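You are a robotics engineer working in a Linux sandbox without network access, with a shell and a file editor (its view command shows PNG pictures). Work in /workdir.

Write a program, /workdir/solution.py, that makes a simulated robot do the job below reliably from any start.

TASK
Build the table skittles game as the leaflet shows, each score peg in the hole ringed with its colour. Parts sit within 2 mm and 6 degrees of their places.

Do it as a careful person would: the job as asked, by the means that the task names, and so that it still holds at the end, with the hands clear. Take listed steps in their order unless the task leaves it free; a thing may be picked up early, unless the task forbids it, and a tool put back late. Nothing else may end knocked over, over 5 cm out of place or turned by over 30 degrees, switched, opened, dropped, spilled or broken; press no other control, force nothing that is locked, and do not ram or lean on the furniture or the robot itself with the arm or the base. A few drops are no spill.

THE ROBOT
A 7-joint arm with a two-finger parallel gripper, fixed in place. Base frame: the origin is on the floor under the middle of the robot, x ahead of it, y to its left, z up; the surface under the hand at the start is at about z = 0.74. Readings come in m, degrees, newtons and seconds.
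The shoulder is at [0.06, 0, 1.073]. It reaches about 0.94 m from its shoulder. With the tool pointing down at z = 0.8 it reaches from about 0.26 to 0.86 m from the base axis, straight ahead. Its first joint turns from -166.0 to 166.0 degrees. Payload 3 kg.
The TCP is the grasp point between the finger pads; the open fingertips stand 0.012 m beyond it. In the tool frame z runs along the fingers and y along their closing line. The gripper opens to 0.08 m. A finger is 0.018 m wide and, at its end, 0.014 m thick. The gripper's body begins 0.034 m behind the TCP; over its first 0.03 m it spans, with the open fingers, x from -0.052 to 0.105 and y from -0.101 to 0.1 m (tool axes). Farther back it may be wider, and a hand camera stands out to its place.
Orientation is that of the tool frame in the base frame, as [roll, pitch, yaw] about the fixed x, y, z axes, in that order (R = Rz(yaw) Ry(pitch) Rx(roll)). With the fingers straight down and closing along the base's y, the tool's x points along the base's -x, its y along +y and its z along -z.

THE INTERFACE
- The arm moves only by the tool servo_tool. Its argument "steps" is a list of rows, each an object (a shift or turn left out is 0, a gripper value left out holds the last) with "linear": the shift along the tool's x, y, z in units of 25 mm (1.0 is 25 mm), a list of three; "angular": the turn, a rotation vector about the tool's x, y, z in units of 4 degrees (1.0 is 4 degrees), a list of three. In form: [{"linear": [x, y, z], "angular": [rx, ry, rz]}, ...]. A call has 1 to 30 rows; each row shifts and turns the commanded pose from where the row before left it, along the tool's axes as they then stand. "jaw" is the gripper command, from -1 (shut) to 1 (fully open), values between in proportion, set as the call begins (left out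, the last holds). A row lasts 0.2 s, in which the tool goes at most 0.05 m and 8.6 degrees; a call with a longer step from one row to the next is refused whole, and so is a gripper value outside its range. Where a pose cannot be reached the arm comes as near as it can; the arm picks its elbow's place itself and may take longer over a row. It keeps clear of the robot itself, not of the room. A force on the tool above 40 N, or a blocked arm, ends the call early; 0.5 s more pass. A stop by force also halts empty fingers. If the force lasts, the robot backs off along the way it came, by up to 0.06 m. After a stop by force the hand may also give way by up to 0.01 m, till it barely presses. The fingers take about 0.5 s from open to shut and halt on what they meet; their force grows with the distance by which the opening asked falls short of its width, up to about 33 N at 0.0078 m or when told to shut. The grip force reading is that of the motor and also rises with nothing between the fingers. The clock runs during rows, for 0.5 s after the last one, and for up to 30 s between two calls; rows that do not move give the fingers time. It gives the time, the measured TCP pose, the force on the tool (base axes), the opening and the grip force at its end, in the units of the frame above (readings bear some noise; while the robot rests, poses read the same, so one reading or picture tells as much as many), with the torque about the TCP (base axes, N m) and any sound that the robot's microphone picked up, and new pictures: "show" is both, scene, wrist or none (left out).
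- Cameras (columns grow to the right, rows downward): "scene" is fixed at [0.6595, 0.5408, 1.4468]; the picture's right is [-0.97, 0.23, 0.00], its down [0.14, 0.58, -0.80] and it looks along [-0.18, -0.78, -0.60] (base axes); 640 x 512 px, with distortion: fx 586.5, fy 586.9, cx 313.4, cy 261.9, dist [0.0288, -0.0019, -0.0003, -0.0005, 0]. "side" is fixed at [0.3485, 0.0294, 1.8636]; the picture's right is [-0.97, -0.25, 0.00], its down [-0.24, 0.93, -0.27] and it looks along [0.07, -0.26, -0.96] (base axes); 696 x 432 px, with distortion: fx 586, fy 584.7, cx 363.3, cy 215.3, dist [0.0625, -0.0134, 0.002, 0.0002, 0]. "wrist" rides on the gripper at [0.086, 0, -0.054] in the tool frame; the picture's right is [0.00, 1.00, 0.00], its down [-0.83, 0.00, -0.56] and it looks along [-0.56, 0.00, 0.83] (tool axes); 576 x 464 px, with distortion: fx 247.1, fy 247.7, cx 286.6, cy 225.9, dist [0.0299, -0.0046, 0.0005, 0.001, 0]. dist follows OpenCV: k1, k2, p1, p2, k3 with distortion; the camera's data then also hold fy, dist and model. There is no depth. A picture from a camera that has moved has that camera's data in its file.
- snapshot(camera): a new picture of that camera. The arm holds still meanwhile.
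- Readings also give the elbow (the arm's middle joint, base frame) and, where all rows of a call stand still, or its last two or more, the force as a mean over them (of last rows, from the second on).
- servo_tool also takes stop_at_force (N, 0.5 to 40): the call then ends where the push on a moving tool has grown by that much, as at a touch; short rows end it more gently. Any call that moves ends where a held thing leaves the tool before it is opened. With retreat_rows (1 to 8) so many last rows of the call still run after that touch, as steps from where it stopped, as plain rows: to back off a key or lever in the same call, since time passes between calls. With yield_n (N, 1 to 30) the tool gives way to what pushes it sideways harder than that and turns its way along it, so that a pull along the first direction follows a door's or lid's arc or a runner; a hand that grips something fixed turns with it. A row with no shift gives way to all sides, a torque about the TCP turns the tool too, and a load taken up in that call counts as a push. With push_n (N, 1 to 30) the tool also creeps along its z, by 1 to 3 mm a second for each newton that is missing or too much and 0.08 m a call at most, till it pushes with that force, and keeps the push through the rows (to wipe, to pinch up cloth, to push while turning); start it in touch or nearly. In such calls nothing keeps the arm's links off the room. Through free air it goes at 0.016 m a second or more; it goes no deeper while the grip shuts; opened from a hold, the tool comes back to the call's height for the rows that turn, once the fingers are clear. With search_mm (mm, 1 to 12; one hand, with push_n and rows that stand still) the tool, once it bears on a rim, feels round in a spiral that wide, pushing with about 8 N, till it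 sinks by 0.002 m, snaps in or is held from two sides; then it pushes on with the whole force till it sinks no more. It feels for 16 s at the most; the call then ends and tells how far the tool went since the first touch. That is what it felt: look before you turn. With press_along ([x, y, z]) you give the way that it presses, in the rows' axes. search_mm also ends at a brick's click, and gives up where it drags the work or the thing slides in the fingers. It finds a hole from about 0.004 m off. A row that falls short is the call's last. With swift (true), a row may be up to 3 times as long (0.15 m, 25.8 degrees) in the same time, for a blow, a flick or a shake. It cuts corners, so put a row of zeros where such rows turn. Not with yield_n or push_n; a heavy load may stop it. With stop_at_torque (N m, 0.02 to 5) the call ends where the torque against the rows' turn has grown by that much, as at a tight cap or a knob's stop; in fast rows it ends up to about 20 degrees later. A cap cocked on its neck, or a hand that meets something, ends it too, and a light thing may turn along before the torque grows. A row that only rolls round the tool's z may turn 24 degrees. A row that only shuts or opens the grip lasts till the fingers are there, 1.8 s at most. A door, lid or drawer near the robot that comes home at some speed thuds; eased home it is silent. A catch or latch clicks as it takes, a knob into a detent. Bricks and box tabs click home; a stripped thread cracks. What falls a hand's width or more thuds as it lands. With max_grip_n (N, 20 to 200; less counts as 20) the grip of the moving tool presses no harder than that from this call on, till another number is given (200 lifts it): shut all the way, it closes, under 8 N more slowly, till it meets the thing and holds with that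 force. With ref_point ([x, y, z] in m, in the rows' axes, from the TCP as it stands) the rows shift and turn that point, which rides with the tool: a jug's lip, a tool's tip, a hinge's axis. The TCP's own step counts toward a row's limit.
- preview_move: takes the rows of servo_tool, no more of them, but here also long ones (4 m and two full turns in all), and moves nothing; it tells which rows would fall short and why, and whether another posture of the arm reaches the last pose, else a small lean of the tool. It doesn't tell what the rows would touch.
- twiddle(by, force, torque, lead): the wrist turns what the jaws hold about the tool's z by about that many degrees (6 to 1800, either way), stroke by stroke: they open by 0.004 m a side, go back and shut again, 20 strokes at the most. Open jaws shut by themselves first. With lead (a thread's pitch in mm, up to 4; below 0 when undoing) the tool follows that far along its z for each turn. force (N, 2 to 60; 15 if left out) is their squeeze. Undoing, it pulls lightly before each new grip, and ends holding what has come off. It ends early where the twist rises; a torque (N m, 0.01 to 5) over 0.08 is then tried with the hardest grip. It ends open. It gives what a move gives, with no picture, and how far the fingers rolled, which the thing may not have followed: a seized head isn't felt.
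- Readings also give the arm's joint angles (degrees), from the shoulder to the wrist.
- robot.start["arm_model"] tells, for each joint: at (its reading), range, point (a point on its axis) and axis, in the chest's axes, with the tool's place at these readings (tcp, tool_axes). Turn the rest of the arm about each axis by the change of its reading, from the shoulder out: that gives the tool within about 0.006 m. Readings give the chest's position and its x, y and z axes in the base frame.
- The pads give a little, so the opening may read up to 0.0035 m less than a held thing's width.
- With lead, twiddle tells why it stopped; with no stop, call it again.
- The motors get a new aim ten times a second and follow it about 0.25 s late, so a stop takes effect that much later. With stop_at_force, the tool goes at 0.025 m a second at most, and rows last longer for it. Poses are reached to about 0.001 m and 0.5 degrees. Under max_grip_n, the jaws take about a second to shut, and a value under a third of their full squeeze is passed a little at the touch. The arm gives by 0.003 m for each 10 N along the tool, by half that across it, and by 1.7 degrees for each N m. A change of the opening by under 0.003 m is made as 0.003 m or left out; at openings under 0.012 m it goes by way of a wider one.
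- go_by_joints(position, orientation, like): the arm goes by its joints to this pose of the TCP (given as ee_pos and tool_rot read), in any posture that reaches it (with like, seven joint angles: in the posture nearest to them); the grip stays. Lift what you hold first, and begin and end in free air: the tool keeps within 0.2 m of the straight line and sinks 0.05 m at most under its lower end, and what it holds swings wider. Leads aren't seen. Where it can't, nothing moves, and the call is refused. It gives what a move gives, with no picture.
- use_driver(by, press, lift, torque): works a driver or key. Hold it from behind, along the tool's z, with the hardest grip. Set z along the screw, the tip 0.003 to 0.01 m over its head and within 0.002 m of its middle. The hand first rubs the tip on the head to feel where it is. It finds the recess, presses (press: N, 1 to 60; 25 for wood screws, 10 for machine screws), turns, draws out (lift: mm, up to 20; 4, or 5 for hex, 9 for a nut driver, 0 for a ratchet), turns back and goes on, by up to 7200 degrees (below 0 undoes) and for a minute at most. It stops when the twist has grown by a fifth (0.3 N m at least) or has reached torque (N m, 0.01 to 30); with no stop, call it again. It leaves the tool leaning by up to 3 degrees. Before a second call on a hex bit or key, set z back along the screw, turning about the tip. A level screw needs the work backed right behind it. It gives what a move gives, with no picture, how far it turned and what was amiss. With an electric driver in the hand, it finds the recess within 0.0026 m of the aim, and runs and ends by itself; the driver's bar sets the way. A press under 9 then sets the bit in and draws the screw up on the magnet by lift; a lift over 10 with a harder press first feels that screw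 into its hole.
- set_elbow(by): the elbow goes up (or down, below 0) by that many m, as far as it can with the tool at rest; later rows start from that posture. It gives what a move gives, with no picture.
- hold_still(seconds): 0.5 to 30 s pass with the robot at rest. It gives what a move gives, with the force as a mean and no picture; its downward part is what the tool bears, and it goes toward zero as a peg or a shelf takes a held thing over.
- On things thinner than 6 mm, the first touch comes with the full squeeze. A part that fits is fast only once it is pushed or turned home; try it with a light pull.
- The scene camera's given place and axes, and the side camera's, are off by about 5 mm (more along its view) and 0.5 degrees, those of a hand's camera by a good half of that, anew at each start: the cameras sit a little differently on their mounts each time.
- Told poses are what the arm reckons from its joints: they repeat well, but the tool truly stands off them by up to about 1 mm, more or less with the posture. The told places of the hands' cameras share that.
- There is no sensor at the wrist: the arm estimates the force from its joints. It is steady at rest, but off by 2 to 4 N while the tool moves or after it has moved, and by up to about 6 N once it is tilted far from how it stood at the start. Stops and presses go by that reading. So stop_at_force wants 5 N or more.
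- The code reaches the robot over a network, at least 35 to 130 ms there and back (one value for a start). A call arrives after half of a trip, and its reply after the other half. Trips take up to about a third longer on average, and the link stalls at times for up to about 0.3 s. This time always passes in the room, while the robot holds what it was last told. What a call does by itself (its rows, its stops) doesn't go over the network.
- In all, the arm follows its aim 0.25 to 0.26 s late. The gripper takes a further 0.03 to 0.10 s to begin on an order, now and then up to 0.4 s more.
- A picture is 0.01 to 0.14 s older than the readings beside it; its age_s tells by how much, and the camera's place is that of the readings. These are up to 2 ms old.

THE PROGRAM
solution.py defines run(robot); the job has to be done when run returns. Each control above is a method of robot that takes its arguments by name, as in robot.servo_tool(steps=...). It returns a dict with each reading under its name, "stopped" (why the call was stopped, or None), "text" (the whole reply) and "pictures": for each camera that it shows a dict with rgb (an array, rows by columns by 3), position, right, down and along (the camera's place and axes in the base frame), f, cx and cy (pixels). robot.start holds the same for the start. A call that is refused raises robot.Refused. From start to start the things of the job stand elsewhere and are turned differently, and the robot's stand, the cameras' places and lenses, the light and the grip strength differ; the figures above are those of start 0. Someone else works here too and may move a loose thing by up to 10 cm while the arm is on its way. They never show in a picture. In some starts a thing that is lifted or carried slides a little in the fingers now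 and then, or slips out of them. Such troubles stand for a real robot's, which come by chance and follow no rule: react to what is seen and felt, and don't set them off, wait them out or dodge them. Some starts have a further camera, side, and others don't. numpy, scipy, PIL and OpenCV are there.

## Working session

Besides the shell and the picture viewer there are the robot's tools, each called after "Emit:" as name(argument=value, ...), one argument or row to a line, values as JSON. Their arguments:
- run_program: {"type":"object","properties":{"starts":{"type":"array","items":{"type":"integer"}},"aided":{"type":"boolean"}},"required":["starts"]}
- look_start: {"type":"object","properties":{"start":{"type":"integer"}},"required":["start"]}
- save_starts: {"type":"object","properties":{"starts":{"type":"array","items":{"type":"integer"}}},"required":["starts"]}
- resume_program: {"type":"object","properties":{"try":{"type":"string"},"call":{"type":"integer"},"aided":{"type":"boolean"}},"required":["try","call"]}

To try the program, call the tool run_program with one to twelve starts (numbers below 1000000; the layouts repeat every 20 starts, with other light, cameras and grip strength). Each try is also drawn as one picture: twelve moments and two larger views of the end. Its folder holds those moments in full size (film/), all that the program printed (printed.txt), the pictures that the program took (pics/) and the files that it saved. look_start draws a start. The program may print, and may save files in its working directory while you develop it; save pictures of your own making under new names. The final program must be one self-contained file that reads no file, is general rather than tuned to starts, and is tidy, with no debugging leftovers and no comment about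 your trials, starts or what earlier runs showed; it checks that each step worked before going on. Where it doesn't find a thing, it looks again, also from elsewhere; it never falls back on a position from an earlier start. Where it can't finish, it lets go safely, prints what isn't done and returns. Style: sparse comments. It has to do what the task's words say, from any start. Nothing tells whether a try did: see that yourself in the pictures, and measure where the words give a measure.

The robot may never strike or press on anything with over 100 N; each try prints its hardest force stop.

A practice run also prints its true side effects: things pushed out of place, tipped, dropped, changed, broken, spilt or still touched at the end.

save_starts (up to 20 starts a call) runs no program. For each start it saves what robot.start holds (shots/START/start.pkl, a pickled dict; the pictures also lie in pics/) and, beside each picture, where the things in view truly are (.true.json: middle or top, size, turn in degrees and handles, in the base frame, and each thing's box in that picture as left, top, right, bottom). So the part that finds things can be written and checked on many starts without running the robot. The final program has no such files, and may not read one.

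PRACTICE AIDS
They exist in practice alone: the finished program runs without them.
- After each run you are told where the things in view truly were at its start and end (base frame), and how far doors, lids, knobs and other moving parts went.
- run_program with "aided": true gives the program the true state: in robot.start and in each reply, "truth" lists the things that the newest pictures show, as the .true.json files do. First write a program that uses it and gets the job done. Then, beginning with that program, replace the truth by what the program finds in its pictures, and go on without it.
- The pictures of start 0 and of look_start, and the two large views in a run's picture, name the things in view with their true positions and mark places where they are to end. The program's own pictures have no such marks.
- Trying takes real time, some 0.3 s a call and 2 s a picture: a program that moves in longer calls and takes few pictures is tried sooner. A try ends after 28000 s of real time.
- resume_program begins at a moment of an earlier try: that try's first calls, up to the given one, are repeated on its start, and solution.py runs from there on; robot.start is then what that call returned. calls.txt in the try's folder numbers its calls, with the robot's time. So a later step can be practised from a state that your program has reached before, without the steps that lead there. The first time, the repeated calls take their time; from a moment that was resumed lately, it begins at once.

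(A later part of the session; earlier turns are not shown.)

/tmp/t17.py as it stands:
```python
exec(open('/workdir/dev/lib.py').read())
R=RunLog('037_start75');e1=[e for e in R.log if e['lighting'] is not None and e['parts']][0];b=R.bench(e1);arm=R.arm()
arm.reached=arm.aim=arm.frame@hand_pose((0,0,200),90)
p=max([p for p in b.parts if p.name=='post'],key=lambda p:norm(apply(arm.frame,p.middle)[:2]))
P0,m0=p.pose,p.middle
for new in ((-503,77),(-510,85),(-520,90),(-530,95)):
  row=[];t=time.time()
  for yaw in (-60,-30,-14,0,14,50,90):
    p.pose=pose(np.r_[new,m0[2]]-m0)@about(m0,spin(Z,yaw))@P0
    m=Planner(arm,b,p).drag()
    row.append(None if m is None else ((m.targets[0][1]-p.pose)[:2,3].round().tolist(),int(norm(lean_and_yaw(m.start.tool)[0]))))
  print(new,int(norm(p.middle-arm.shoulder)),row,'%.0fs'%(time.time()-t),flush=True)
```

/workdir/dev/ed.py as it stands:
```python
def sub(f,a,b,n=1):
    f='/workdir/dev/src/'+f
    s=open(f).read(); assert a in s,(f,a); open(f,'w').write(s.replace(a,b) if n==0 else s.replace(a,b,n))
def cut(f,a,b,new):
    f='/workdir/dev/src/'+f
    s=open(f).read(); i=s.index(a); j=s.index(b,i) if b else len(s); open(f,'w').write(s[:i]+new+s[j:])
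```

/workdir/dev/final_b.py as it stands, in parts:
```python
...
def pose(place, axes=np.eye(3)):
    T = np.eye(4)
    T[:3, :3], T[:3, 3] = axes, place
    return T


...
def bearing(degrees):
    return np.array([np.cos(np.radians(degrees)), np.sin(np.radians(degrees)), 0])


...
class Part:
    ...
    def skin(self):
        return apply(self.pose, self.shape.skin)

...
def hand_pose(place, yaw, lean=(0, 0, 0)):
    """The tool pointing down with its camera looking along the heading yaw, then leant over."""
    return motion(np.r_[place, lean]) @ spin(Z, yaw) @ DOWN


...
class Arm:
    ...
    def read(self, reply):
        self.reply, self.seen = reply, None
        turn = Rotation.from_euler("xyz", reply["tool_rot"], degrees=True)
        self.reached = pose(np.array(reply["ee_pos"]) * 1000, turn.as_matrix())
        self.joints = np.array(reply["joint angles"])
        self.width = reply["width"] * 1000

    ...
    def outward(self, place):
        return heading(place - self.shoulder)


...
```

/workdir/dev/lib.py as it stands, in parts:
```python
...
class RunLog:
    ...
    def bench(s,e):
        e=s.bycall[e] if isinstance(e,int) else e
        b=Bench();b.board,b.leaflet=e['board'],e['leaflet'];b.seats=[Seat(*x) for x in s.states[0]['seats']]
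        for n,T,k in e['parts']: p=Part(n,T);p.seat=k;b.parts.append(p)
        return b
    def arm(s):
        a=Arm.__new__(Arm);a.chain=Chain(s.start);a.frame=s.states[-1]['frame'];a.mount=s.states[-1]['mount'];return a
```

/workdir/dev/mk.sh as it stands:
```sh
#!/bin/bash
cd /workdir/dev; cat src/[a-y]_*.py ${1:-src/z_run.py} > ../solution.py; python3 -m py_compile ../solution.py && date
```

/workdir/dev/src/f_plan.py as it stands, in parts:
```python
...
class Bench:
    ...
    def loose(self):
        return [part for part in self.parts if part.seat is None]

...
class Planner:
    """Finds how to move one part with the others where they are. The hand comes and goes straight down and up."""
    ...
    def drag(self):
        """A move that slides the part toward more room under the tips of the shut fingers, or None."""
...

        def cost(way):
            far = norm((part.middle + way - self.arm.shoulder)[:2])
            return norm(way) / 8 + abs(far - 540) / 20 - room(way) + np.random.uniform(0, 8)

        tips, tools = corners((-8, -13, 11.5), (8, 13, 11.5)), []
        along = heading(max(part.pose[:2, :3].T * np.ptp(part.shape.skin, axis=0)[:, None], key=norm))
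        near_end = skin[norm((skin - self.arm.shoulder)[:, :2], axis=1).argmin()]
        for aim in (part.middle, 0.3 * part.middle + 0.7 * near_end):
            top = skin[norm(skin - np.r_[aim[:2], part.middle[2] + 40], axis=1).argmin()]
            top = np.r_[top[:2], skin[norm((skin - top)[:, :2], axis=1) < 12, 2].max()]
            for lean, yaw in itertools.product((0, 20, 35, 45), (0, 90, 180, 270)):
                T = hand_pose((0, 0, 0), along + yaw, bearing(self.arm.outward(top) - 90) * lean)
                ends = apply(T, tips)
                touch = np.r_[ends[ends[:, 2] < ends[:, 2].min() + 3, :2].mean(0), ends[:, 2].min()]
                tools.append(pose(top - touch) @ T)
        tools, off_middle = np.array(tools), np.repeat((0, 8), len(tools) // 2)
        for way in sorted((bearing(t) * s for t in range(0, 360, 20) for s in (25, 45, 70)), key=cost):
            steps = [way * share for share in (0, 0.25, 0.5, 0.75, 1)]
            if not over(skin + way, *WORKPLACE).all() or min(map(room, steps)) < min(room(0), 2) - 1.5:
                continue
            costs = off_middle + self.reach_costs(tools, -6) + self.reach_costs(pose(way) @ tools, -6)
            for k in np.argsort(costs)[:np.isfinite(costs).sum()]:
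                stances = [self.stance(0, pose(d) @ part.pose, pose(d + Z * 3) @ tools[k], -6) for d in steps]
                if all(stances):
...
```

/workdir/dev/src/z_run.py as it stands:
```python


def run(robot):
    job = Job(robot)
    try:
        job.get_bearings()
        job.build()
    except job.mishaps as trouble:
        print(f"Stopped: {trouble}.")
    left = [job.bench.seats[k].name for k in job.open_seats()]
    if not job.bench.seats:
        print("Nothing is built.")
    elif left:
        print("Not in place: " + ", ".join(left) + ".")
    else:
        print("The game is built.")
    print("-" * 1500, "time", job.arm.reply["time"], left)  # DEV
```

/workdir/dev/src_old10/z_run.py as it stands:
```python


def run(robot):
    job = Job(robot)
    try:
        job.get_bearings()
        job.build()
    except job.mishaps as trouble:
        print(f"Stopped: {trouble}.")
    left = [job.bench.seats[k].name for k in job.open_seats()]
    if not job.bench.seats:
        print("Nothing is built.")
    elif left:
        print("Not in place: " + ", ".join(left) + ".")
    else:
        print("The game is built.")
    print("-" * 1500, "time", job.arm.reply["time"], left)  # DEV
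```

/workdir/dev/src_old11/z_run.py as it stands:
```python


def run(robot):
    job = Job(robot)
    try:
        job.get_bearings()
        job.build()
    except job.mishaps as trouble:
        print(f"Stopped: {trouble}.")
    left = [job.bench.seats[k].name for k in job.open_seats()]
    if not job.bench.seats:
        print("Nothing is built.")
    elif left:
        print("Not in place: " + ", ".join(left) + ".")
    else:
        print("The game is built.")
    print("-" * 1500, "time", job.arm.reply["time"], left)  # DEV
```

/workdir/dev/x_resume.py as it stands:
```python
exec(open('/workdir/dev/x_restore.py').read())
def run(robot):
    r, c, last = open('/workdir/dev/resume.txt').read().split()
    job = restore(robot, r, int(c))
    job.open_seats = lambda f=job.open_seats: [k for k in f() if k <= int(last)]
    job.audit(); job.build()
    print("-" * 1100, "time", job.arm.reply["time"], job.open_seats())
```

Emit:
run_program(
  starts=[95],
)

```text
start 95: the program ran to its end; ended at 1394 s after 664 calls; force stops 0; side effects: none; picture: runs/041_start95/film.png
truly, at the start (base frame, m): skittle table middle [0.535, 0.2, 0.758], turned -90.0 degrees; corner post middle [0.508, 0.541, 0.773], turned -173.0 degrees; corner post middle [0.654, 0.639, 0.751], turned 174.0 degrees; corner post middle [0.388, 0.633, 0.751], turned -175.0 degrees; corner post middle [0.657, 0.486, 0.773], turned -108.0 degrees; long rail middle [0.385, 0.47, 0.766], turned -90.0 degrees; short rail middle [0.543, 0.456, 0.763], turned -87.0 degrees; long rail middle [0.427, 0.47, 0.766], turned -90.0 degrees; short rail middle [0.359, 0.494, 0.763], turned 95.0 degrees; small skittle middle [0.462, -0.099, 0.78], turned 60.0 degrees; small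 skittle middle [0.49, -0.014, 0.78], turned -48.0 degrees; small skittle middle [0.566, -0.024, 0.78], turned 122.0 degrees; small skittle middle [0.527, -0.182, 0.78], turned 145.0 degrees; king skittle middle [0.655, 0.024, 0.786], turned -145.0 degrees; small skittle middle [0.356, -0.02, 0.78], turned 77.0 degrees; small skittle middle [0.341, -0.166, 0.771], turned -75.0 degrees
truly, at the end (base frame, m): skittle table middle [0.535, 0.2, 0.758], turned -90.0 degrees; corner post middle [0.615, 0.096, 0.781], turned 90.0 degrees; corner post middle [0.455, 0.095, 0.781], turned 0.0 degrees; corner post middle [0.455, 0.306, 0.781], turned -90.0 degrees; corner post middle [0.615, 0.306, 0.781], turned -180.0 degrees; long rail middle [0.455, 0.201, 0.781], turned -90.0 degrees; short rail middle [0.536, 0.095, 0.781], turned -180.0 degrees; long rail middle [0.616, 0.201, 0.781], turned -90.0 degrees; short rail middle [0.535, 0.306, 0.781], turned 0.0 degrees; small skittle middle [0.481, 0.175, 0.795], turned 143.0 degrees; small skittle middle [0.562, 0.202, 0.795], turned 101.0 degrees; small skittle middle [0.508, 0.202, 0.795], turned 175.0 degrees; small skittle middle [0.535, 0.229, 0.795], turned -108.0 degrees; king skittle middle [0.535, 0.175, 0.801], turned -85.0 degrees; small skittle middle [0.562, 0.148, 0.795], turned -7.0 degrees; small skittle middle [0.589, 0.175, 0.795], turned -178.0 degrees
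0.8 -0.1] F1 b(-0.2 0.2 -0.0|1.00 82) bl(0.6 q0.29 m0.68)
18 1310s red peg [190.  60.  38.] p0 L0 aim(0.1 q0.84) t[ 0.5  0.1 -0.5] w10.6 h(-0.0 -0.1 0.1 q0.77/0.87) b(0.0 0.0 0.0|1.00 105) b(-0.0 -0.0 -0.0|0.89 28) 0.4 0.6 0.4 0.2  end[ 0.2 -0.  -0. ] F1 b(0.2 -0.4 0.0|1.00 53) re(1.3 q0.44 m0.74)
19 1349s top [315.  -3.  35.] p0 L0 aim(0.2 q0.71) t[-0.2  0.4 -0.1] w9.0 h(0.1 0.0 0.0 q0.83/0.82) b(-0.3 0.2 -0.0|1.00 91) b(0.1 0.3 0.0|0.95 60) 0.4 0.5 0.3  end[ 0.   0.1 -0.2] F1 b(0.1 -0.2 -0.1|1.00 73) to(0.7 q0.55 m0.78)
   audit b(0.2 -0.2 -0.0|1.00 306) lo(0.8 q0.69 m0.89) lo(1.1 q0.71 m0.88) sh(0.9 q0.73 m0.88) sh(2.1 q0.67 m0.83) po(0.8 q0.62 m0.81) po(1.0 q0.62 m0.75) po(0.7 q0.62 m0.74) po(0.6 q0.63 m0.78) ki(0.5 q0.88 m0.97) sk(0.5 q0.51 m0.87) sk(0.6 q0.46 m0.85) sk(0.4 q0.52 m0.85) sk(0.6 q0.60 m0.86) sk(0.9 q0.55 m0.87) sk(0.7 q0.64 m0.93) sk(0.6 q0.49 m0.90) sk(0.6 q0.52 m0.79) bl(0.9 q0.46 m0.71) re(0.6 q0.53 m0.74) to(0.4 q0.54 m0.71)


The game is built.
------------------------------------------------------------------------------------------------------------------------------------------------------------------------------------------------------------------------------------------------------------------------------------------------------------------------------------------------------------------------------------------------------------------------------------------------------------------------------------------------------------------------------------------------------------------------------------------------------------------------------------------------------------------------------------------------------------------------------------------------------------------------------------------------------------------------------------------------------------------------------------------------------------------------------------------------------------------------------------------------------------------------------------------------------------------------------------------------------------------------------------------------------------------------------------------------------------------------------------------------------------------------------------------------------------------------------------------------------------------------------------------------------------------------------------------------------------------------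------------------------------------------------------------------------------------ time 1393.6 []
```

```bash
cd /workdir; python3 dev/show.py 041_start95 | cut -c1-330 | head -40
```

```text
== 041_start95
 mat [0 0.39 0 0 0 0.02] [-0 -0.39 0 0 0 -0.02]
 found [('post', ([-433., -147., 11]), 90, 0.77), ('post', ([-439., 118., 11]), 90, 0.73), ('skittle', ([441., -73., 9]), 94, 0.68)] {}
2 255s post [-433 -147 11] p78 L12 IN[0 80 16] down0.2
2 319s post [-280 85 20] p45 L44 down-0.2
2 382s post [-220 100 33] p0 L0 0.3 end[-0.1 0.3 9.3] SEARCH[-0.4 0 0.1]
3 475s post [-439 118 11] p135 L44 down-2.5
 inspect post [-220 85 20] t90.0 q0.83 moved 2.5 sure 0.60
3 538s post [-220 85 20] p55 L34 down-0.2
5 662s long rail [-270 -149 26] p12 L11 IN[0 80 28]
6 698s short rail [-294 -176 23] p0 L0 IN[0 110 28]
13 952s skittle [366 -194 31] p0 L0 IN[0 130 16]
14 994s skittle [56 -184 40] p12 L11 IN[100 84 16]
15 1037s skittle [220 -179 40] p25 L24 IN[-55 118 16]
16 1115s skittle [441 -74 9] p78 L15 down-0.1
16 1170s skittle [360 -80 18] p45 L48 down0.1
The game is built.
 time 1393.6 []
```

```bash
cd /workdir; cat dev/x_restore.py; cat dev/src/a_zdev.py; sed -n '200,245p' runs/039_start95/calls.txt | tr '\n' ';'; echo; sed -n '200,245p' runs/041_start95/calls.txt | tr '\n' ';'; python3 - <<'E'
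import pickle
exec(open('/workdir/dev/lib.py').read())
R=RunLog('041_start95')
print([(s.get('call'),sum(p[2] is not None for p in s['parts'])) for s in R.states][:12], R.states[0].keys())
E
ls runs/039_start95/pics | grep png | sed -n '120,150p' | tr '\n' ' '
```

```text
def restore(robot, run, call):
    import pickle, glob
    d = pickle.load(open(f'/workdir/runs/{run}/log.pkl', 'rb'))
    e = [e for e in d['log'] if e['call'] <= call][-1]
    for k, v in d['start'].items(): robot.start.setdefault(k, v)
    if 'wrist' not in robot.start['pictures']: robot.start['pictures'].update(robot.snapshot(camera='wrist')['pictures'])
    job = Job(robot); arm, b = job.arm, job.bench
    arm.frame, arm.mount, arm.lighting = e['frame'], e['mount'], e['lighting']
    b.board, b.leaflet = e['board'], e['leaflet']; b.seats = [Seat(*x) for x in d['states'][0]['seats']]
    for n, T, k in e['parts']:
        p = Part(n, T); p.seat = k; p.quality = 0.7; b.parts.append(p)
    job.surveys = 1
    return job
def st(arm):
    return '%s F%s w%.1f %s' % (arm.tool[:3, 3].round(1), arm.force.round(1), arm.width, (arm.reply['stopped'] or '')[:60])
import pickle, zlib  # DEV
np.set_printoptions(suppress=True, precision=2, linewidth=200)  # DEV
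NOTE, LOG, STATES = [], [], []  # DEV
def log_view(arm, job=[None]):  # DEV
    p = arm.reply["pictures"]["wrist"]; key = zlib.crc32(np.ascontiguousarray(p["rgb"]).tobytes())  # DEV
    if not LOG or LOG[-1]["key"] != key:  # DEV
        import sys  # DEV
        j = arm.job  # DEV
        LOG.append(dict(key=key, call=arm.calls, who=[sys._getframe(k).f_code.co_name for k in (2, 3)], meta={k: v for k, v in p.items() if k != "rgb"}, reached=arm.reached, frame=arm.frame, mount=arm.mount, width=arm.width, lighting=arm.lighting, board=j.bench.board, leaflet=j.bench.leaflet, hold=j.hold, held=j.bench.parts.index(j.held) if j.held in j.bench.parts else None, parts=[(q.name, q.pose, q.seat) for q in j.bench.parts]))  # DEV
def dump_state(job):  # DEV
    a, b = job.arm, job.bench  # DEV
    STATES.append(dict(call=a.calls, frame=a.frame, mount=a.mount, lighting=a.lighting, aim=a.aim, board=b.board, leaflet=b.leaflet, seats=[tuple(s) for s in b.seats], parts=[(q.name, q.pose, q.seat) for q in b.parts]))  # DEV
    pickle.dump(dict(log=LOG, states=STATES, start={k: v for k, v in job.robot.start.items() if k != "pictures"}), open("log.pkl", "wb"))  # DEV
200 457.1 s servo_tool;201 461.5 s servo_tool;202 463.4 s servo_tool;203 464.8 s servo_tool;204 465.9 s servo_tool;205 467.5 s servo_tool;206 468.8 s servo_tool;207 472.0 s servo_tool;208 473.2 s servo_tool;209 476.2 s servo_tool;210 477.6 s servo_tool;211 480.4 s servo_tool;212 481.6 s servo_tool;213 484.4 s servo_tool;214 485.6 s servo_tool;215 501.6 s servo_tool;216 503.2 s go_by_joints;217 504.6 s servo_tool;218 507.9 s servo_tool;219 509.3 s go_by_joints;220 510.5 s servo_tool;221 515.3 s servo_tool;222 516.5 s servo_tool;223 532.9 s servo_tool;224 534.1 s servo_tool;225 536.5 s servo_tool;226 537.9 s servo_tool;227 539.4 s servo_tool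;228 540.6 s servo_tool;229 555.2 s servo_tool;230 557.3 s go_by_joints;231 558.5 s servo_tool;232 561.4 s servo_tool;233 562.5 s servo_tool;234 565.4 s servo_tool;235 566.6 s servo_tool;236 569.5 s servo_tool;237 570.7 s servo_tool;238 585.0 s servo_tool;239 586.2 s servo_tool;240 588.5 s servo_tool;241 589.7 s servo_tool;242 591.4 s servo_tool;243 592.5 s servo_tool;244 605.8 s servo_tool;245 607.6 s go_by_joints;
200 469.6 s servo_tool;201 473.0 s servo_tool;202 474.2 s go_by_joints;203 475.4 s servo_tool;204 476.6 s servo_tool;205 481.0 s servo_tool;206 482.8 s servo_tool;207 484.2 s servo_tool;208 486.1 s servo_tool;209 492.7 s servo_tool;210 494.9 s servo_tool;211 496.1 s go_by_joints;212 497.3 s servo_tool;213 501.6 s servo_tool;214 504.0 s servo_tool;215 504.9 s servo_tool;216 506.0 s servo_tool;217 507.6 s servo_tool;218 510.9 s servo_tool;219 516.3 s servo_tool;220 517.5 s servo_tool;221 521.5 s servo_tool;222 522.7 s servo_tool;223 526.6 s servo_tool;224 528.4 s go_by_joints;225 529.6 s servo_tool;226 532.5 s servo_tool;227 536.3 s servo_tool;228 537.2 s go_by_joints;229 538.4 s servo_tool;230 539.7 s servo_tool;231 543.9 s servo_tool;232 545.6 s servo_tool;233 547.0 s servo_tool;234 548.9 s servo_tool;235 552.0 s servo_tool;236 553.9 s go_by_joints;237 555.1 s servo_tool;238 559.5 s servo_tool;239 561.6 s servo_tool;240 562.4 s servo_tool;241 563.6 s servo_tool;242 565.2 s servo_tool;243 566.4 s servo_tool;244 572.2 s servo_tool;245 573.4 s servo_tool;[(80, 1), (107, 2), (132, 2), (159, 2), (190, 3), (217, 3), (242, 3), (267, 4), (291, 5), (311, 6), (331, 7), (349, 8)] dict_keys(['call', 'frame', 'mount', 'lighting', 'aim', 'board', 'leaflet', 'seats', 'parts'])
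376_wrist.png 378_wrist.png 380_wrist.png 382_wrist.png 386_wrist.png 388_wrist.png 390_wrist.png 392_wrist.png 394_wrist.png 396_wrist.png 398_wrist.png 402_wrist.png 404_wrist.png 406_wrist.png 408_wrist.png 410_wrist.png 412_wrist.png 414_wrist.png 418_wrist.png 420_wrist.png 422_wrist.png 424_wrist.png 426_wrist.png 428_wrist.png 430_wrist.png 433_wrist.png 436_wrist.png 438_wrist.png 440_wrist.png 443_wrist.png 451_wrist.png 
```

```bash
cd /workdir; echo "041_start95 203 3" > dev/resume.txt; dev/mk.sh x_resume.py
```

```text
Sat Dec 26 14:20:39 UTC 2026
```

Emit:
resume_program(
  try="039_start95",
  call=206,
)

```text
start 95: the program ran to its end; ended at 1110 s after 197 calls; force stops 0; side effects: none; picture: runs/042_start95/film.png
truly, at the start (base frame, m): skittle table middle [0.535, 0.2, 0.758], turned -90.0 degrees; corner post middle [0.508, 0.541, 0.773], turned -173.0 degrees; corner post middle [0.654, 0.639, 0.751], turned 174.0 degrees; corner post middle [0.388, 0.633, 0.751], turned -175.0 degrees; corner post middle [0.657, 0.486, 0.773], turned -108.0 degrees; long rail middle [0.385, 0.47, 0.766], turned -90.0 degrees; short rail middle [0.543, 0.456, 0.763], turned -87.0 degrees; long rail middle [0.427, 0.47, 0.766], turned -90.0 degrees; short rail middle [0.359, 0.494, 0.763], turned 95.0 degrees; small skittle middle [0.462, -0.099, 0.78], turned 60.0 degrees; small skittle middle [0.49, -0.014, 0.78], turned -48.0 degrees; small skittle middle [0.566, -0.024, 0.78], turned 122.0 degrees; small skittle middle [0.527, -0.182, 0.78], turned 145.0 degrees; king skittle middle [0.655, 0.024, 0.786], turned -145.0 degrees; small skittle middle [0.356, -0.02, 0.78], turned 77.0 degrees; small skittle middle [0.341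, -0.166, 0.771], turned -75.0 degrees
truly, at the end (base frame, m): skittle table middle [0.535, 0.2, 0.758], turned -90.0 degrees; corner post middle [0.615, 0.095, 0.781], turned 90.0 degrees; corner post middle [0.611, 0.704, 0.751], turned -172.0 degrees; corner post middle [0.455, 0.305, 0.781], turned -90.0 degrees; corner post middle [0.615, 0.305, 0.781], turned -180.0 degrees; long rail middle [0.385, 0.47, 0.766], turned -90.0 degrees; short rail middle [0.543, 0.456, 0.763], turned -87.0 degrees; long rail middle [0.427, 0.47, 0.766], turned -90.0 degrees; short rail middle [0.359, 0.494, 0.763], turned 95.0 degrees; small skittle middle [0.462, -0.099, 0.78], turned 60.0 degrees; small skittle middle [0.49, -0.014, 0.78], turned -48.0 degrees; small skittle middle [0.566, -0.024, 0.78], turned 122.0 degrees; small skittle middle [0.527, -0.182, 0.78], turned 145.0 degrees; king skittle middle [0.655, 0.024, 0.786], turned -145.0 degrees; small skittle middle [0.356, -0.02, 0.78], turned 77.0 degrees; small skittle middle [0.341, -0.166, 0.771], turned -75.0 degrees
0.82)

   inspect post [-504.   76.   11.] t90.0 q0.79 moved 0.4 sure 0.28
Trouble: no post can be taken.

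   audit b(-0.1 -0.1 -0.0|1.00 1137) po(0.6 q0.54 m0.79) po(0.6 q0.53 m0.76) po(0.3 q0.63 m0.81)

   inspect post [-504.   76.   11.] t90.0 q0.80 moved 0.2 sure 0.28
Trouble: no post can be taken.

   audit b(0.1 0.1 0.0|1.00 1137) po(0.7 q0.51 m0.75) po(0.8 q0.53 m0.76) po(0.5 q0.62 m0.80)

   inspect post [-504.   76.   11.] t90.0 q0.82 moved 0.3 sure 0.24
Trouble: no post can be taken.

   audit b(-0.1 0.0 -0.0|1.00 1136) po(0.8 q0.52 m0.75) po(0.7 q0.53 m0.75) po(0.7 q0.63 m0.81)

   inspect post [-504.   77.   11.] t90.0 q0.79 moved 0.8 sure 0.32
Trouble: no post can be taken.

   audit b(0.1 0.1 0.0|1.00 1135) po(0.8 q0.53 m0.78) po(0.6 q0.52 m0.75) po(0.7 q0.61 m0.78)

   inspect post [-504.   76.   11.] t90.0 q0.80 moved 0.5 sure 0.31
Trouble: no post can be taken.

   audit b(-0.1 -0.0 -0.0|1.00 1135) po(0.5 q0.54 m0.77) po(0.7 q0.53 m0.75) po(0.6 q0.62 m0.80)

   inspect post [-503.   76.   11.] t90.0 q0.80 moved 0.5 sure 0.25
Trouble: no post can be taken.

   audit b(0.1 0.0 0.0|1.00 1136) po(0.6 q0.55 m0.80) po(0.5 q0.53 m0.74) po(0.7 q0.63 m0.81)

   inspect post [-504.   76.   11.] t90.0 q0.81 moved 0.3 sure 0.29
Trouble: no post can be taken.

   audit b(0.1 -0.2 -0.0|1.00 1135) po(0.5 q0.53 m0.79) po(0.6 q0.54 m0.76) po(0.5 q0.63 m0.80)


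-------------------------------------------------------------------------------------------------------------------------------------------------------------------------------------------------------------------------------------------------------------------------------------------------------------------------------------------------------------------------------------------------------------------------------------------------------------------------------------------------------------------------------------------------------------------------------------------------------------------------------------------------------------------------------------------------------------------------------------------------------------------------------------------------------------------------------------------------------------------------------------------------------------------------------------------------------------------------------------------------------------------------------------------------------------------------------------------------------------------------------------------- time 1109.6 [3]
```

```bash
cd /workdir; cat > /tmp/t18.py <<'E'
exec(open('/workdir/dev/lib.py').read())
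R=RunLog('042_start95');s=R.states[-2];b=R.bench(s);arm=R.arm()
arm.reached=arm.aim=arm.frame@hand_pose((0,0,200),90)
p=[p for p in b.loose() if p.name=='post'][0]
print(p.middle,p.pose[:3,2],arm.shoulder,norm(p.middle-arm.shoulder),p.skin.min(0),p.skin.max(0), b.leaflet[:3,3])
pl=Planner(arm,b,p)
rc=pl.reach_costs
def spy(t,w):
    c=rc(t,w);spy.n+=1
    if spy.n<3:print(np.round(c,1))
    return c
spy.n=0;pl.reach_costs=spy
st=pl.stance
def spy2(*a):
    r=st(*a);spy2.l.append(r is not None);return r
spy2.l=[];pl.stance=spy2
print(pl.drag(),spy.n,spy2.l[:40])
E
python3 /tmp/t18.py; python3 /tmp/t16.py | head -3
```

```text
[-503.61   76.22   11.  ] [-0.99 -0.11 -0.  ] [ 199.91 -475.24  332.85] 950.0709433650026 [-528.64   62.73    0.  ] [-478.57   89.7    22.  ] [ 15.96 211.12   0.  ]
[inf inf inf inf inf inf inf inf inf inf inf inf inf inf inf inf inf inf inf inf inf inf inf inf inf inf inf inf inf inf inf inf]
[inf inf inf inf inf inf inf inf inf inf inf inf inf inf inf inf inf inf inf inf inf inf inf inf inf inf inf inf inf inf inf inf]
None 50 []
[  60.    0. 1073.] [535.1  200.85 740.8    0.03  -0.   -89.88]
[  59.9   -0.1 1073. ] [-159.  -94. -159.   29. -159.  -27. -195.] [159.  94. 159. 169. 159. 174. 105.]
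[387.23 633.46 751.88] [-432.92 -146.96   11.  ] 89.99999999999999 [-1.   -0.08  0.  ]
```

```bash
cd /workdir; cat > /tmp/e1.py <<'E'
exec(open('/workdir/dev/ed.py').read())
sub('f_plan.py','''            for lean, yaw in itertools.product((0, 20, 35, 45), (0, 90, 180, 270)):
                T = hand_pose((0, 0, 0), along + yaw, bearing(self.arm.outward(top) - 90) * lean)
''','''            outward = self.arm.outward(top)
            for lean, yaw in itertools.product((0, 20, 35, 45), (*(along + np.arange(4) * 90), outward)):
                T = hand_pose((0, 0, 0), yaw, bearing(outward - 90) * lean)
''')
E
python3 /tmp/e1.py; python3 /tmp/t18.py;  python3 /tmp/t17.py
```

```text
[-503.61   76.22   11.  ] [-0.99 -0.11 -0.  ] [ 199.91 -475.24  332.85] 950.0709433650026 [-528.64   62.73    0.  ] [-478.57   89.7    22.  ] [ 15.96 211.12   0.  ]
[inf inf inf inf inf inf inf inf inf inf inf inf inf inf inf inf inf inf inf inf inf inf inf inf inf inf inf inf inf inf inf inf inf inf 2.7 inf inf inf inf inf]
[inf inf inf inf inf inf inf inf inf inf inf inf inf inf 2.9 inf inf inf inf inf inf inf inf inf inf inf inf inf inf inf inf inf inf inf 3.8 inf inf inf inf inf]
Move(cost=0, part=<__main__.Part object at 0x7f7d36197a70>, grip=None, start=Stance(cost=np.float64(5.1741324700330225), part_pose=array([[   0.  ,    0.11,   -0.99, -479.74],
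       [   0.  ,   -0.99,   -0.11,   78.77],
       [  -1.  ,   -0.  ,   -0.  ,   11.  ],
       [   0.  ,    0.  ,    0.  ,    1.  ]]), tool=array([[   0.64,   -0.62,   -0.45, -487.68],
       [  -0.51,   -0.78,    0.36,   71.25],
       [  -0.57,    0.  ,   -0.82,   39.01],
       [   0.  ,    0.  ,    0.  ,    1.  ]]), opening=8), targets=[(0, array([[   0.  ,    0.11,   -0.99, -475.4 ],
       [   0.  ,   -0.99,   -0.11,   54.14],
       [  -1.  ,   -0.  ,   -0.  ,   11.  ],
       [   0.  ,    0.  ,    0.  ,    1.  ]]))], seat=None) 2 [True, True, True, True, True]
(-503, 77) 949 [([4.0, -25.0], 35), ([23.0, -9.0], 34), ([23.0, -9.0], 35), ([19.0, -16.0], 34), ([23.0, -9.0], 35), ([23.0, -9.0], 34), ([23.0, -9.0], 35)] 1s
(-510, 85) 959 [([19.0, -16.0], 35), ([12.0, -22.0], 34), ([8.0, -44.0], 35), None, None, ([4.0, -25.0], 45), None] 4s
(-520, 90) 970 [None, None, None, None, None, None, None] 6s
(-530, 95) 980 [None, None, None, None, None, None, None] 4s
```

```bash
cd /workdir; cat > /tmp/e1.py <<'E'
exec(open('/workdir/dev/ed.py').read())
sub('f_plan.py','''            for lean, yaw in itertools.product((0, 20, 35, 45), (*(along + np.arange(4) * 90), outward)):
''','''            yaws = along, along + 90, along + 180, along + 270, outward, outward + 180
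            for lean, yaw in itertools.product((0, 20, 35, 45), yaws):
''')
E
python3 /tmp/e1.py; python3 /tmp/t18.py | head -4;  python3 /tmp/t17.py; grep -n -A12 "^def build\|    def build" dev/src/g_job.py | head -5; dev/mk.sh x_resume.py
```

```text
[-503.61   76.22   11.  ] [-0.99 -0.11 -0.  ] [ 199.91 -475.24  332.85] 950.0709433650026 [-528.64   62.73    0.  ] [-478.57   89.7    22.  ] [ 15.96 211.12   0.  ]
[inf inf inf inf inf inf inf inf inf inf inf inf inf inf inf inf inf inf inf inf inf inf inf 8.2 inf inf inf inf inf inf inf inf inf inf inf inf inf inf inf inf 2.7 2.7 inf inf
 inf inf inf 8.6]
[inf inf inf inf inf inf inf inf inf inf inf inf inf inf inf inf 3.3 3.3 inf inf inf inf inf 8.8 inf inf inf inf inf inf inf inf inf inf 0.9 0.9 inf inf inf inf 4.1 4.1 inf inf
(-503, 77) 949 [([12.0, -22.0], 35), ([19.0, -16.0], 34), ([4.0, -25.0], 35), ([19.0, -16.0], 34), ([25.0, 0.0], 35), ([19.0, -16.0], 34), ([19.0, -16.0], 35)] 1s
(-510, 85) 959 [([8.0, -44.0], 35), ([23.0, -9.0], 34), ([19.0, -16.0], 35), ([22.0, -39.0], 45), ([23.0, -9.0], 45), ([12.0, -22.0], 45), ([19.0, -16.0], 45)] 1s
(-520, 90) 970 [None, None, None, None, None, None, None] 7s
(-530, 95) 980 [None, None, None, None, None, None, None] 5s
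483:    def build(self):
484-        """Fills the seats in order until an audit finds them all filled or no try is left."""
485-        bench, tries, audited, searches, troubles = self.bench, Counter(), False, 0, 0
486-        while troubles < 30 and self.arm.reply["time"] < PATIENCE:
487-            seats = [k for k in self.open_seats() if tries[k] < 12]
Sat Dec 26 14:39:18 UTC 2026
```

Emit:
resume_program(
  try="039_start95",
  call=206,
)

```text
start 95: the program ran to its end; ended at 1130 s after 257 calls; force stops 0; side effects: none; picture: runs/043_start95/film.png
truly, at the start (base frame, m): skittle table middle [0.535, 0.2, 0.758], turned -90.0 degrees; corner post middle [0.508, 0.541, 0.773], turned -173.0 degrees; corner post middle [0.654, 0.639, 0.751], turned 174.0 degrees; corner post middle [0.388, 0.633, 0.751], turned -175.0 degrees; corner post middle [0.657, 0.486, 0.773], turned -108.0 degrees; long rail middle [0.385, 0.47, 0.766], turned -90.0 degrees; short rail middle [0.543, 0.456, 0.763], turned -87.0 degrees; long rail middle [0.427, 0.47, 0.766], turned -90.0 degrees; short rail middle [0.359, 0.494, 0.763], turned 95.0 degrees; small skittle middle [0.462, -0.099, 0.78], turned 60.0 degrees; small skittle middle [0.49, -0.014, 0.78], turned -48.0 degrees; small skittle middle [0.566, -0.024, 0.78], turned 122.0 degrees; small skittle middle [0.527, -0.182, 0.78], turned 145.0 degrees; king skittle middle [0.655, 0.024, 0.786], turned -145.0 degrees; small skittle middle [0.356, -0.02, 0.78], turned 77.0 degrees; small skittle middle [0.341, -0.166, 0.771], turned -75.0 degrees
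truly, at the end (base frame, m): skittle table middle [0.535, 0.2, 0.758], turned -90.0 degrees; corner post middle [0.615, 0.095, 0.781], turned 90.0 degrees; corner post middle [0.455, 0.095, 0.781], turned 0.0 degrees; corner post middle [0.455, 0.305, 0.781], turned -90.0 degrees; corner post middle [0.615, 0.305, 0.781], turned -180.0 degrees; long rail middle [0.385, 0.47, 0.766], turned -90.0 degrees; short rail middle [0.543, 0.456, 0.763], turned -87.0 degrees; long rail middle [0.427, 0.47, 0.766], turned -90.0 degrees; short rail middle [0.359, 0.494, 0.763], turned 95.0 degrees; small skittle middle [0.462, -0.099, 0.78], turned 60.0 degrees; small skittle middle [0.49, -0.014, 0.78], turned -48.0 degrees; small skittle middle [0.566, -0.024, 0.78], turned 122.0 degrees; small skittle middle [0.527, -0.182, 0.78], turned 145.0 degrees; king skittle middle [0.655, 0.024, 0.786], turned -145.0 degrees; small skittle middle [0.356, -0.02, 0.78], turned 77.0 degrees; small skittle middle [0.341, -0.166, 0.771], turned -75.0 degrees
sture [ 2. -0.  5.  0.  1. -0.] [ 78.  68. -41.  53.  31.  60.  41.] [ 57.  60.   0.  55. -13.  57.  57.] [ 57.  61.  -0.  54. -12.  57.  57.]
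   inspect post [-480.   56.   11.] t90.0 q0.77 moved 3.4 sure 0.33
aim(0.2 q0.92)  DRAG[ 19. -16.] touch0.8 F[ 1. -0.  1.] F[-5.  1.  7.]
3 853s post [-480.   56.   11.] p180 L29 aim(0.5 q0.85) t[-0.4  0.   1. ] w47.6 h(0.2 -0.0 0.1 q0.75/0.75)  down0.1 F2
   inspect post [-380.   85.   20.] t90.0 q0.73 moved 53.0 sure 0.08
3 911s post [-380.   85.   20.] p90 L0 aim(0.2 q0.76) t[-0.3 -0.1 -0.6] w21.4 h(-0.2 -0.1 -0.2 q0.47/0.52)  down-0.3 F1
   inspect post [-360.   85.   20.] t90.0 q0.79 moved 52.9 sure 0.52
3 967s post [-360.   85.   20.] p90 L0 aim(0.1 q0.92) t[ 0.4  0.2 -0. ] w21.6 h(0.1 0.2 0.2 q0.88/0.90)  down-0.1 F1
   inspect post [-360.   85.   20.] t90.0 q0.80 moved 0.3 sure 0.17
3 1026s post [-360.   85.   20.] p45 L45 aim(0.6 q0.92) t[ 0.2 -0.5 -0.1] w21.6 h(-0.1 -0.0 0.0 q0.75/0.76)  down-0.2 F3
   inspect post [-220.  100.   33.] t0.0 q0.74 moved 0.4 sure 0.88
3 1084s post [-220.  100.   33.] p0 L0 aim(0.4 q0.54) t[ 0.1 -0.5  0.1] w21.6 h(-0.2 -0.1 0.2 q0.80/0.78) b(0.0 -0.1 0.1|0.98 258) b(0.3 0.2 -0.1|0.91 179) 0.3 0.2  end[-0.3  0.3  0. ] F3 b(-0.1 -0.3 0.1|1.00 211) po(0.3 q0.59 m0.85)
   audit b(-0.1 0.1 -0.0|1.00 1023) po(0.7 q0.50 m0.76) po(0.7 q0.49 m0.75) po(0.5 q0.58 m0.78) po(0.6 q0.59 m0.81)


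-------------------------------------------------------------------------------------------------------------------------------------------------------------------------------------------------------------------------------------------------------------------------------------------------------------------------------------------------------------------------------------------------------------------------------------------------------------------------------------------------------------------------------------------------------------------------------------------------------------------------------------------------------------------------------------------------------------------------------------------------------------------------------------------------------------------------------------------------------------------------------------------------------------------------------------------------------------------------------------------------------------------------------------------------------------------------------------------------------------------------------------------- time 1129.8 []
```

```bash
cd /workdir; grep -v "^$" runs/043_start95/printed.txt | cut -c1-260 | head -60
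```

```text
   audit b(0.1 0.0 -0.0|1.00 1137) po(0.5 q0.52 m0.77) po(0.6 q0.53 m0.77) po(0.7 q0.62 m0.81)
   lost post [-439.19  118.42   11.  ] 0.0007687597885055749 0.050220378876260616
   found [('post', array([-504.,   76.,   11.]), 90, np.float64(0.73))] {}
   inspect post [-504.   76.   11.] t90.0 q0.80 moved 0.2 sure 0.23
   lost post [-484.45   60.04   11.  ] 0.05468520679306346 0.11321584052242663
   found [('post', array([-502.,   70.,   11.]), 90, np.float64(0.76))] {}
aim(0.7 q0.76)  DRAG[ 19. -16.] touch0.7 F[-0. -2.  1.] F[ 1. -0.  2.]
   lost post [-489.26   48.12   11.  ] 0.029598648265180397 0.1742705977113654
   found [('post', array([-503.,   74.,   11.]), 90, np.float64(0.79))] {}
aim(0.3 q0.83)  DRAG[ 12. -22.] touch0.7 F[-1. -2.  0.] F[ 1. -2. -1.]
   inspect post [-504.   74.   11.] t90.0 q0.79 moved 0.6 sure 0.32
   lost post [-484.42   57.51   11.  ] 0.02781727714441234 0.09978369774619163
   found [('post', array([-502.,   73.,   11.]), 90, np.float64(0.81))] {}
aim(1.1 q0.78)  DRAG[ 19. -16.] touch0.9 F[-1. -4.  1.] F[-0. -1.  2.]
   lost post [-477.34   73.5    11.  ] 0.07040383689142383 0.16074700071712228
   found [('post', array([-500.,   74.,   11.]), 90, np.float64(0.79))] {}
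aim(0.5 q0.83)  DRAG[25. -0.] touch0.6 F[ 1. -2.  1.] F[-0. -2. -0.]
   lost post [-476.69   65.69   11.  ] 0.05292435190394242 0.11824284971581658
   found [('post', array([-497.,   70.,   11.]), 90, np.float64(0.81))] {}
aim(0.6 q0.82)  DRAG[23. -9.] touch0.7 F[ 0. -1.  1.] F[-0. -0.  0.]
   posture [ 2. -0.  5.  0.  1. -0.] [ 78.  68. -41.  53.  31.  60.  41.] [ 57.  60.   0.  55. -13.  57.  57.] [ 57.  61.  -0.  54. -12.  57.  57.]
   inspect post [-480.   56.   11.] t90.0 q0.77 moved 3.4 sure 0.33
aim(0.2 q0.92)  DRAG[ 19. -16.] touch0.8 F[ 1. -0.  1.] F[-5.  1.  7.]
3 853s post [-480.   56.   11.] p180 L29 aim(0.5 q0.85) t[-0.4  0.   1. ] w47.6 h(0.2 -0.0 0.1 q0.75/0.75)  down0.1 F2
   inspect post [-380.   85.   20.] t90.0 q0.73 moved 53.0 sure 0.08
3 911s post [-380.   85.   20.] p90 L0 aim(0.2 q0.76) t[-0.3 -0.1 -0.6] w21.4 h(-0.2 -0.1 -0.2 q0.47/0.52)  down-0.3 F1
   inspect post [-360.   85.   20.] t90.0 q0.79 moved 52.9 sure 0.52
3 967s post [-360.   85.   20.] p90 L0 aim(0.1 q0.92) t[ 0.4  0.2 -0. ] w21.6 h(0.1 0.2 0.2 q0.88/0.90)  down-0.1 F1
   inspect post [-360.   85.   20.] t90.0 q0.80 moved 0.3 sure 0.17
3 1026s post [-360.   85.   20.] p45 L45 aim(0.6 q0.92) t[ 0.2 -0.5 -0.1] w21.6 h(-0.1 -0.0 0.0 q0.75/0.76)  down-0.2 F3
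   inspect post [-220.  100.   33.] t0.0 q0.74 moved 0.4 sure 0.88
3 1084s post [-220.  100.   33.] p0 L0 aim(0.4 q0.54) t[ 0.1 -0.5  0.1] w21.6 h(-0.2 -0.1 0.2 q0.80/0.78) b(0.0 -0.1 0.1|0.98 258) b(0.3 0.2 -0.1|0.91 179) 0.3 0.2  end[-0.3  0.3  0. ] F3 b(-0.1 -0.3 0.1|1.00 211) po(0.3 q0.59 m0.85)
   audit b(-0.1 0.1 -0.0|1.00 1023) po(0.7 q0.50 m0.76) po(0.7 q0.49 m0.75) po(0.5 q0.58 m0.78) po(0.6 q0.59 m0.81)
--------------------------------------------------------------------------------------------------------------------------------------------------------------------------------------------------------------------------------------------------------------------
```

```bash
cd /workdir; cat > /tmp/e1.py <<'E'
exec(open('/workdir/dev/ed.py').read())
sub('f_plan.py','0.3 * part.middle + 0.7 * near_end','(part.middle + near_end) / 2')
sub('f_plan.py','np.repeat((0, 8), len','np.repeat((0, 30), len')
E
python3 /tmp/e1.py; python3 /tmp/t18.py | tail -12;  python3 /tmp/t17.py; dev/mk.sh x_resume.py
```

```text
[inf inf inf inf inf inf inf inf inf inf inf inf inf inf inf inf 3.3 3.3 inf inf inf inf inf 8.8 inf inf inf inf inf inf inf inf inf inf 2.  2.  inf inf inf inf 3.9 3.9 inf inf
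 inf inf inf 8.8]
Move(cost=0, part=<__main__.Part object at 0x7f2b32493a70>, grip=None, start=Stance(cost=np.float64(6.185308430755038), part_pose=array([[   0.  ,    0.11,   -0.99, -479.74],
       [   0.  ,   -0.99,   -0.11,   78.77],
       [  -1.  ,   -0.  ,   -0.  ,   11.  ],
       [   0.  ,    0.  ,    0.  ,    1.  ]]), tool=array([[  -0.55,    0.62,   -0.55, -499.73],
       [   0.44,    0.78,    0.44,   77.1 ],
       [   0.71,   -0.  ,   -0.71,   38.79],
       [   0.  ,    0.  ,    0.  ,    1.  ]]), opening=8), targets=[(0, array([[   0.  ,    0.11,   -0.99, -460.59],
       [   0.  ,   -0.99,   -0.11,   62.7 ],
       [  -1.  ,   -0.  ,   -0.  ,   11.  ],
       [   0.  ,    0.  ,    0.  ,    1.  ]]))], seat=None) 2 [True, True, True, True, True]
(-503, 77) 949 [([4.0, -25.0], 45), ([34.0, -29.0], 45), ([23.0, -9.0], 45), ([19.0, -16.0], 45), ([25.0, 0.0], 44), ([19.0, -16.0], 45), ([23.0, -9.0], 45)] 1s
(-510, 85) 959 [([4.0, -25.0], 45), ([12.0, -22.0], 45), ([12.0, -22.0], 45), ([12.0, -22.0], 44), ([34.0, -29.0], 45), ([19.0, -16.0], 45), ([19.0, -16.0], 45)] 1s
(-520, 90) 970 [None, None, None, None, None, None, None] 7s
(-530, 95) 980 [None, None, None, None, None, None, None] 4s
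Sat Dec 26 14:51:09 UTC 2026
```

Emit:
resume_program(
  try="039_start95",
  call=206,
)

```text
start 95: the program ran to its end; ended at 797 s after 132 calls; force stops 0; side effects: none; picture: runs/044_start95/film.png
truly, at the start (base frame, m): skittle table middle [0.535, 0.2, 0.758], turned -90.0 degrees; corner post middle [0.508, 0.541, 0.773], turned -173.0 degrees; corner post middle [0.654, 0.639, 0.751], turned 174.0 degrees; corner post middle [0.388, 0.633, 0.751], turned -175.0 degrees; corner post middle [0.657, 0.486, 0.773], turned -108.0 degrees; long rail middle [0.385, 0.47, 0.766], turned -90.0 degrees; short rail middle [0.543, 0.456, 0.763], turned -87.0 degrees; long rail middle [0.427, 0.47, 0.766], turned -90.0 degrees; short rail middle [0.359, 0.494, 0.763], turned 95.0 degrees; small skittle middle [0.462, -0.099, 0.78], turned 60.0 degrees; small skittle middle [0.49, -0.014, 0.78], turned -48.0 degrees; small skittle middle [0.566, -0.024, 0.78], turned 122.0 degrees; small skittle middle [0.527, -0.182, 0.78], turned 145.0 degrees; king skittle middle [0.655, 0.024, 0.786], turned -145.0 degrees; small skittle middle [0.356, -0.02, 0.78], turned 77.0 degrees; small skittle middle [0.341, -0.166, 0.771], turned -75.0 degrees
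truly, at the end (base frame, m): skittle table middle [0.535, 0.2, 0.758], turned -90.0 degrees; corner post middle [0.615, 0.095, 0.781], turned 90.0 degrees; corner post middle [0.455, 0.095, 0.781], turned 0.0 degrees; corner post middle [0.455, 0.305, 0.781], turned -90.0 degrees; corner post middle [0.615, 0.305, 0.781], turned -180.0 degrees; long rail middle [0.385, 0.47, 0.766], turned -90.0 degrees; short rail middle [0.543, 0.456, 0.763], turned -87.0 degrees; long rail middle [0.427, 0.47, 0.766], turned -90.0 degrees; short rail middle [0.359, 0.494, 0.763], turned 95.0 degrees; small skittle middle [0.462, -0.099, 0.78], turned 60.0 degrees; small skittle middle [0.49, -0.014, 0.78], turned -48.0 degrees; small skittle middle [0.566, -0.024, 0.78], turned 122.0 degrees; small skittle middle [0.527, -0.182, 0.78], turned 145.0 degrees; king skittle middle [0.655, 0.024, 0.786], turned -145.0 degrees; small skittle middle [0.356, -0.02, 0.78], turned 77.0 degrees; small skittle middle [0.341, -0.166, 0.771], turned -75.0 degrees
2 0.0 -0.0|1.00 1137) po(0.5 q0.50 m0.75) po(0.7 q0.50 m0.74) po(0.4 q0.58 m0.76)
   lost post [-439.19  118.42   11.  ] 0.0007291649031611763 0.049783929125122764
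   found [('post', array([-504.,   76.,   11.]), 90, np.float64(0.74))] {}
   inspect post [-504.   76.   11.] t90.0 q0.79 moved 0.3 sure 0.26
   inspect post [-501.   61.   11.] t90.0 q0.74 moved 9.9 sure 0.34
aim(0.1 q0.83)  DRAG[  4. -25.] touch0.8 F[-0. -3.  1.] F[0. 1. 6.]
Trouble: the post slid in the fingers and has to be taken anew.
3 602s post [-501.   61.   11.] p124 L34 aim(0.1 q0.87) t[ 0.2  0.2 -0. ] w21.6 SLID(10.4 8.9 3.0 q0.06/0.32) MAT SLID(11.2 7.9 5.7 q0.04/0.56) h(0.0 0.0 -0.0 q0.61/0.62)  down1.2 F-1
   audit b(0.1 -0.0 0.0|1.00 1135) po(0.7 q0.49 m0.77) po(0.7 q0.48 m0.73) po(0.8 q0.58 m0.78)

   inspect post [-200.   86.   20.] t90.0 q0.81 moved 1.3 sure 0.10
3 700s post [-200.   86.   20.] p55 L34 aim(0.4 q0.62) t[0.7 0.3 0.6] w21.6 h(-0.1 -0.2 -0.2 q0.88/0.86)  down-0.5 F3
   inspect post [-299.  100.   33.] t0.0 q0.74 moved 0.5 sure 0.84
3 753s post [-299.  100.   33.] p0 L0 aim(0.3 q0.56) t[0.3 0.  0.3] w21.6 h(-0.1 -0.1 0.0 q0.82/0.82) b(-0.1 -0.0 -0.0|0.98 254) b(-0.3 0.1 -0.0|0.91 179) 0.2  end[-0.  0.  0.] F-0 b(0.4 -0.1 -0.0|1.00 210) po(0.4 q0.56 m0.84)
   audit b(-0.1 -0.1 0.0|1.00 1024) po(0.6 q0.51 m0.76) po(0.9 q0.51 m0.75) po(0.7 q0.60 m0.79) po(0.6 q0.60 m0.81)


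-------------------------------------------------------------------------------------------------------------------------------------------------------------------------------------------------------------------------------------------------------------------------------------------------------------------------------------------------------------------------------------------------------------------------------------------------------------------------------------------------------------------------------------------------------------------------------------------------------------------------------------------------------------------------------------------------------------------------------------------------------------------------------------------------------------------------------------------------------------------------------------------------------------------------------------------------------------------------------------------------------------------------------------------------------------------------------------------------------------------------------------------- time 796.5 []
```

```bash
cd /workdir; grep -v "^$" $(ls -d runs/04*_start95 | tail -1)/printed.txt | cut -c1-260 | head -60
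```

```text
   audit b(0.2 0.0 -0.0|1.00 1137) po(0.5 q0.50 m0.75) po(0.7 q0.50 m0.74) po(0.4 q0.58 m0.76)
   lost post [-439.19  118.42   11.  ] 0.0007291649031611763 0.049783929125122764
   found [('post', array([-504.,   76.,   11.]), 90, np.float64(0.74))] {}
   inspect post [-504.   76.   11.] t90.0 q0.79 moved 0.3 sure 0.26
   inspect post [-501.   61.   11.] t90.0 q0.74 moved 9.9 sure 0.34
aim(0.1 q0.83)  DRAG[  4. -25.] touch0.8 F[-0. -3.  1.] F[0. 1. 6.]
Trouble: the post slid in the fingers and has to be taken anew.
3 602s post [-501.   61.   11.] p124 L34 aim(0.1 q0.87) t[ 0.2  0.2 -0. ] w21.6 SLID(10.4 8.9 3.0 q0.06/0.32) MAT SLID(11.2 7.9 5.7 q0.04/0.56) h(0.0 0.0 -0.0 q0.61/0.62)  down1.2 F-1
   audit b(0.1 -0.0 0.0|1.00 1135) po(0.7 q0.49 m0.77) po(0.7 q0.48 m0.73) po(0.8 q0.58 m0.78)
   inspect post [-200.   86.   20.] t90.0 q0.81 moved 1.3 sure 0.10
3 700s post [-200.   86.   20.] p55 L34 aim(0.4 q0.62) t[0.7 0.3 0.6] w21.6 h(-0.1 -0.2 -0.2 q0.88/0.86)  down-0.5 F3
   inspect post [-299.  100.   33.] t0.0 q0.74 moved 0.5 sure 0.84
3 753s post [-299.  100.   33.] p0 L0 aim(0.3 q0.56) t[0.3 0.  0.3] w21.6 h(-0.1 -0.1 0.0 q0.82/0.82) b(-0.1 -0.0 -0.0|0.98 254) b(-0.3 0.1 -0.0|0.91 179) 0.2  end[-0.  0.  0.] F-0 b(0.4 -0.1 -0.0|1.00 210) po(0.4 q0.56 m0.84)
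   audit b(-0.1 -0.1 0.0|1.00 1024) po(0.6 q0.51 m0.76) po(0.9 q0.51 m0.75) po(0.7 q0.60 m0.79) po(0.6 q0.60 m0.81)
--------------------------------------------------------------------------------------------------------------------------------------------------------------------------------------------------------------------------------------------------------------------
```

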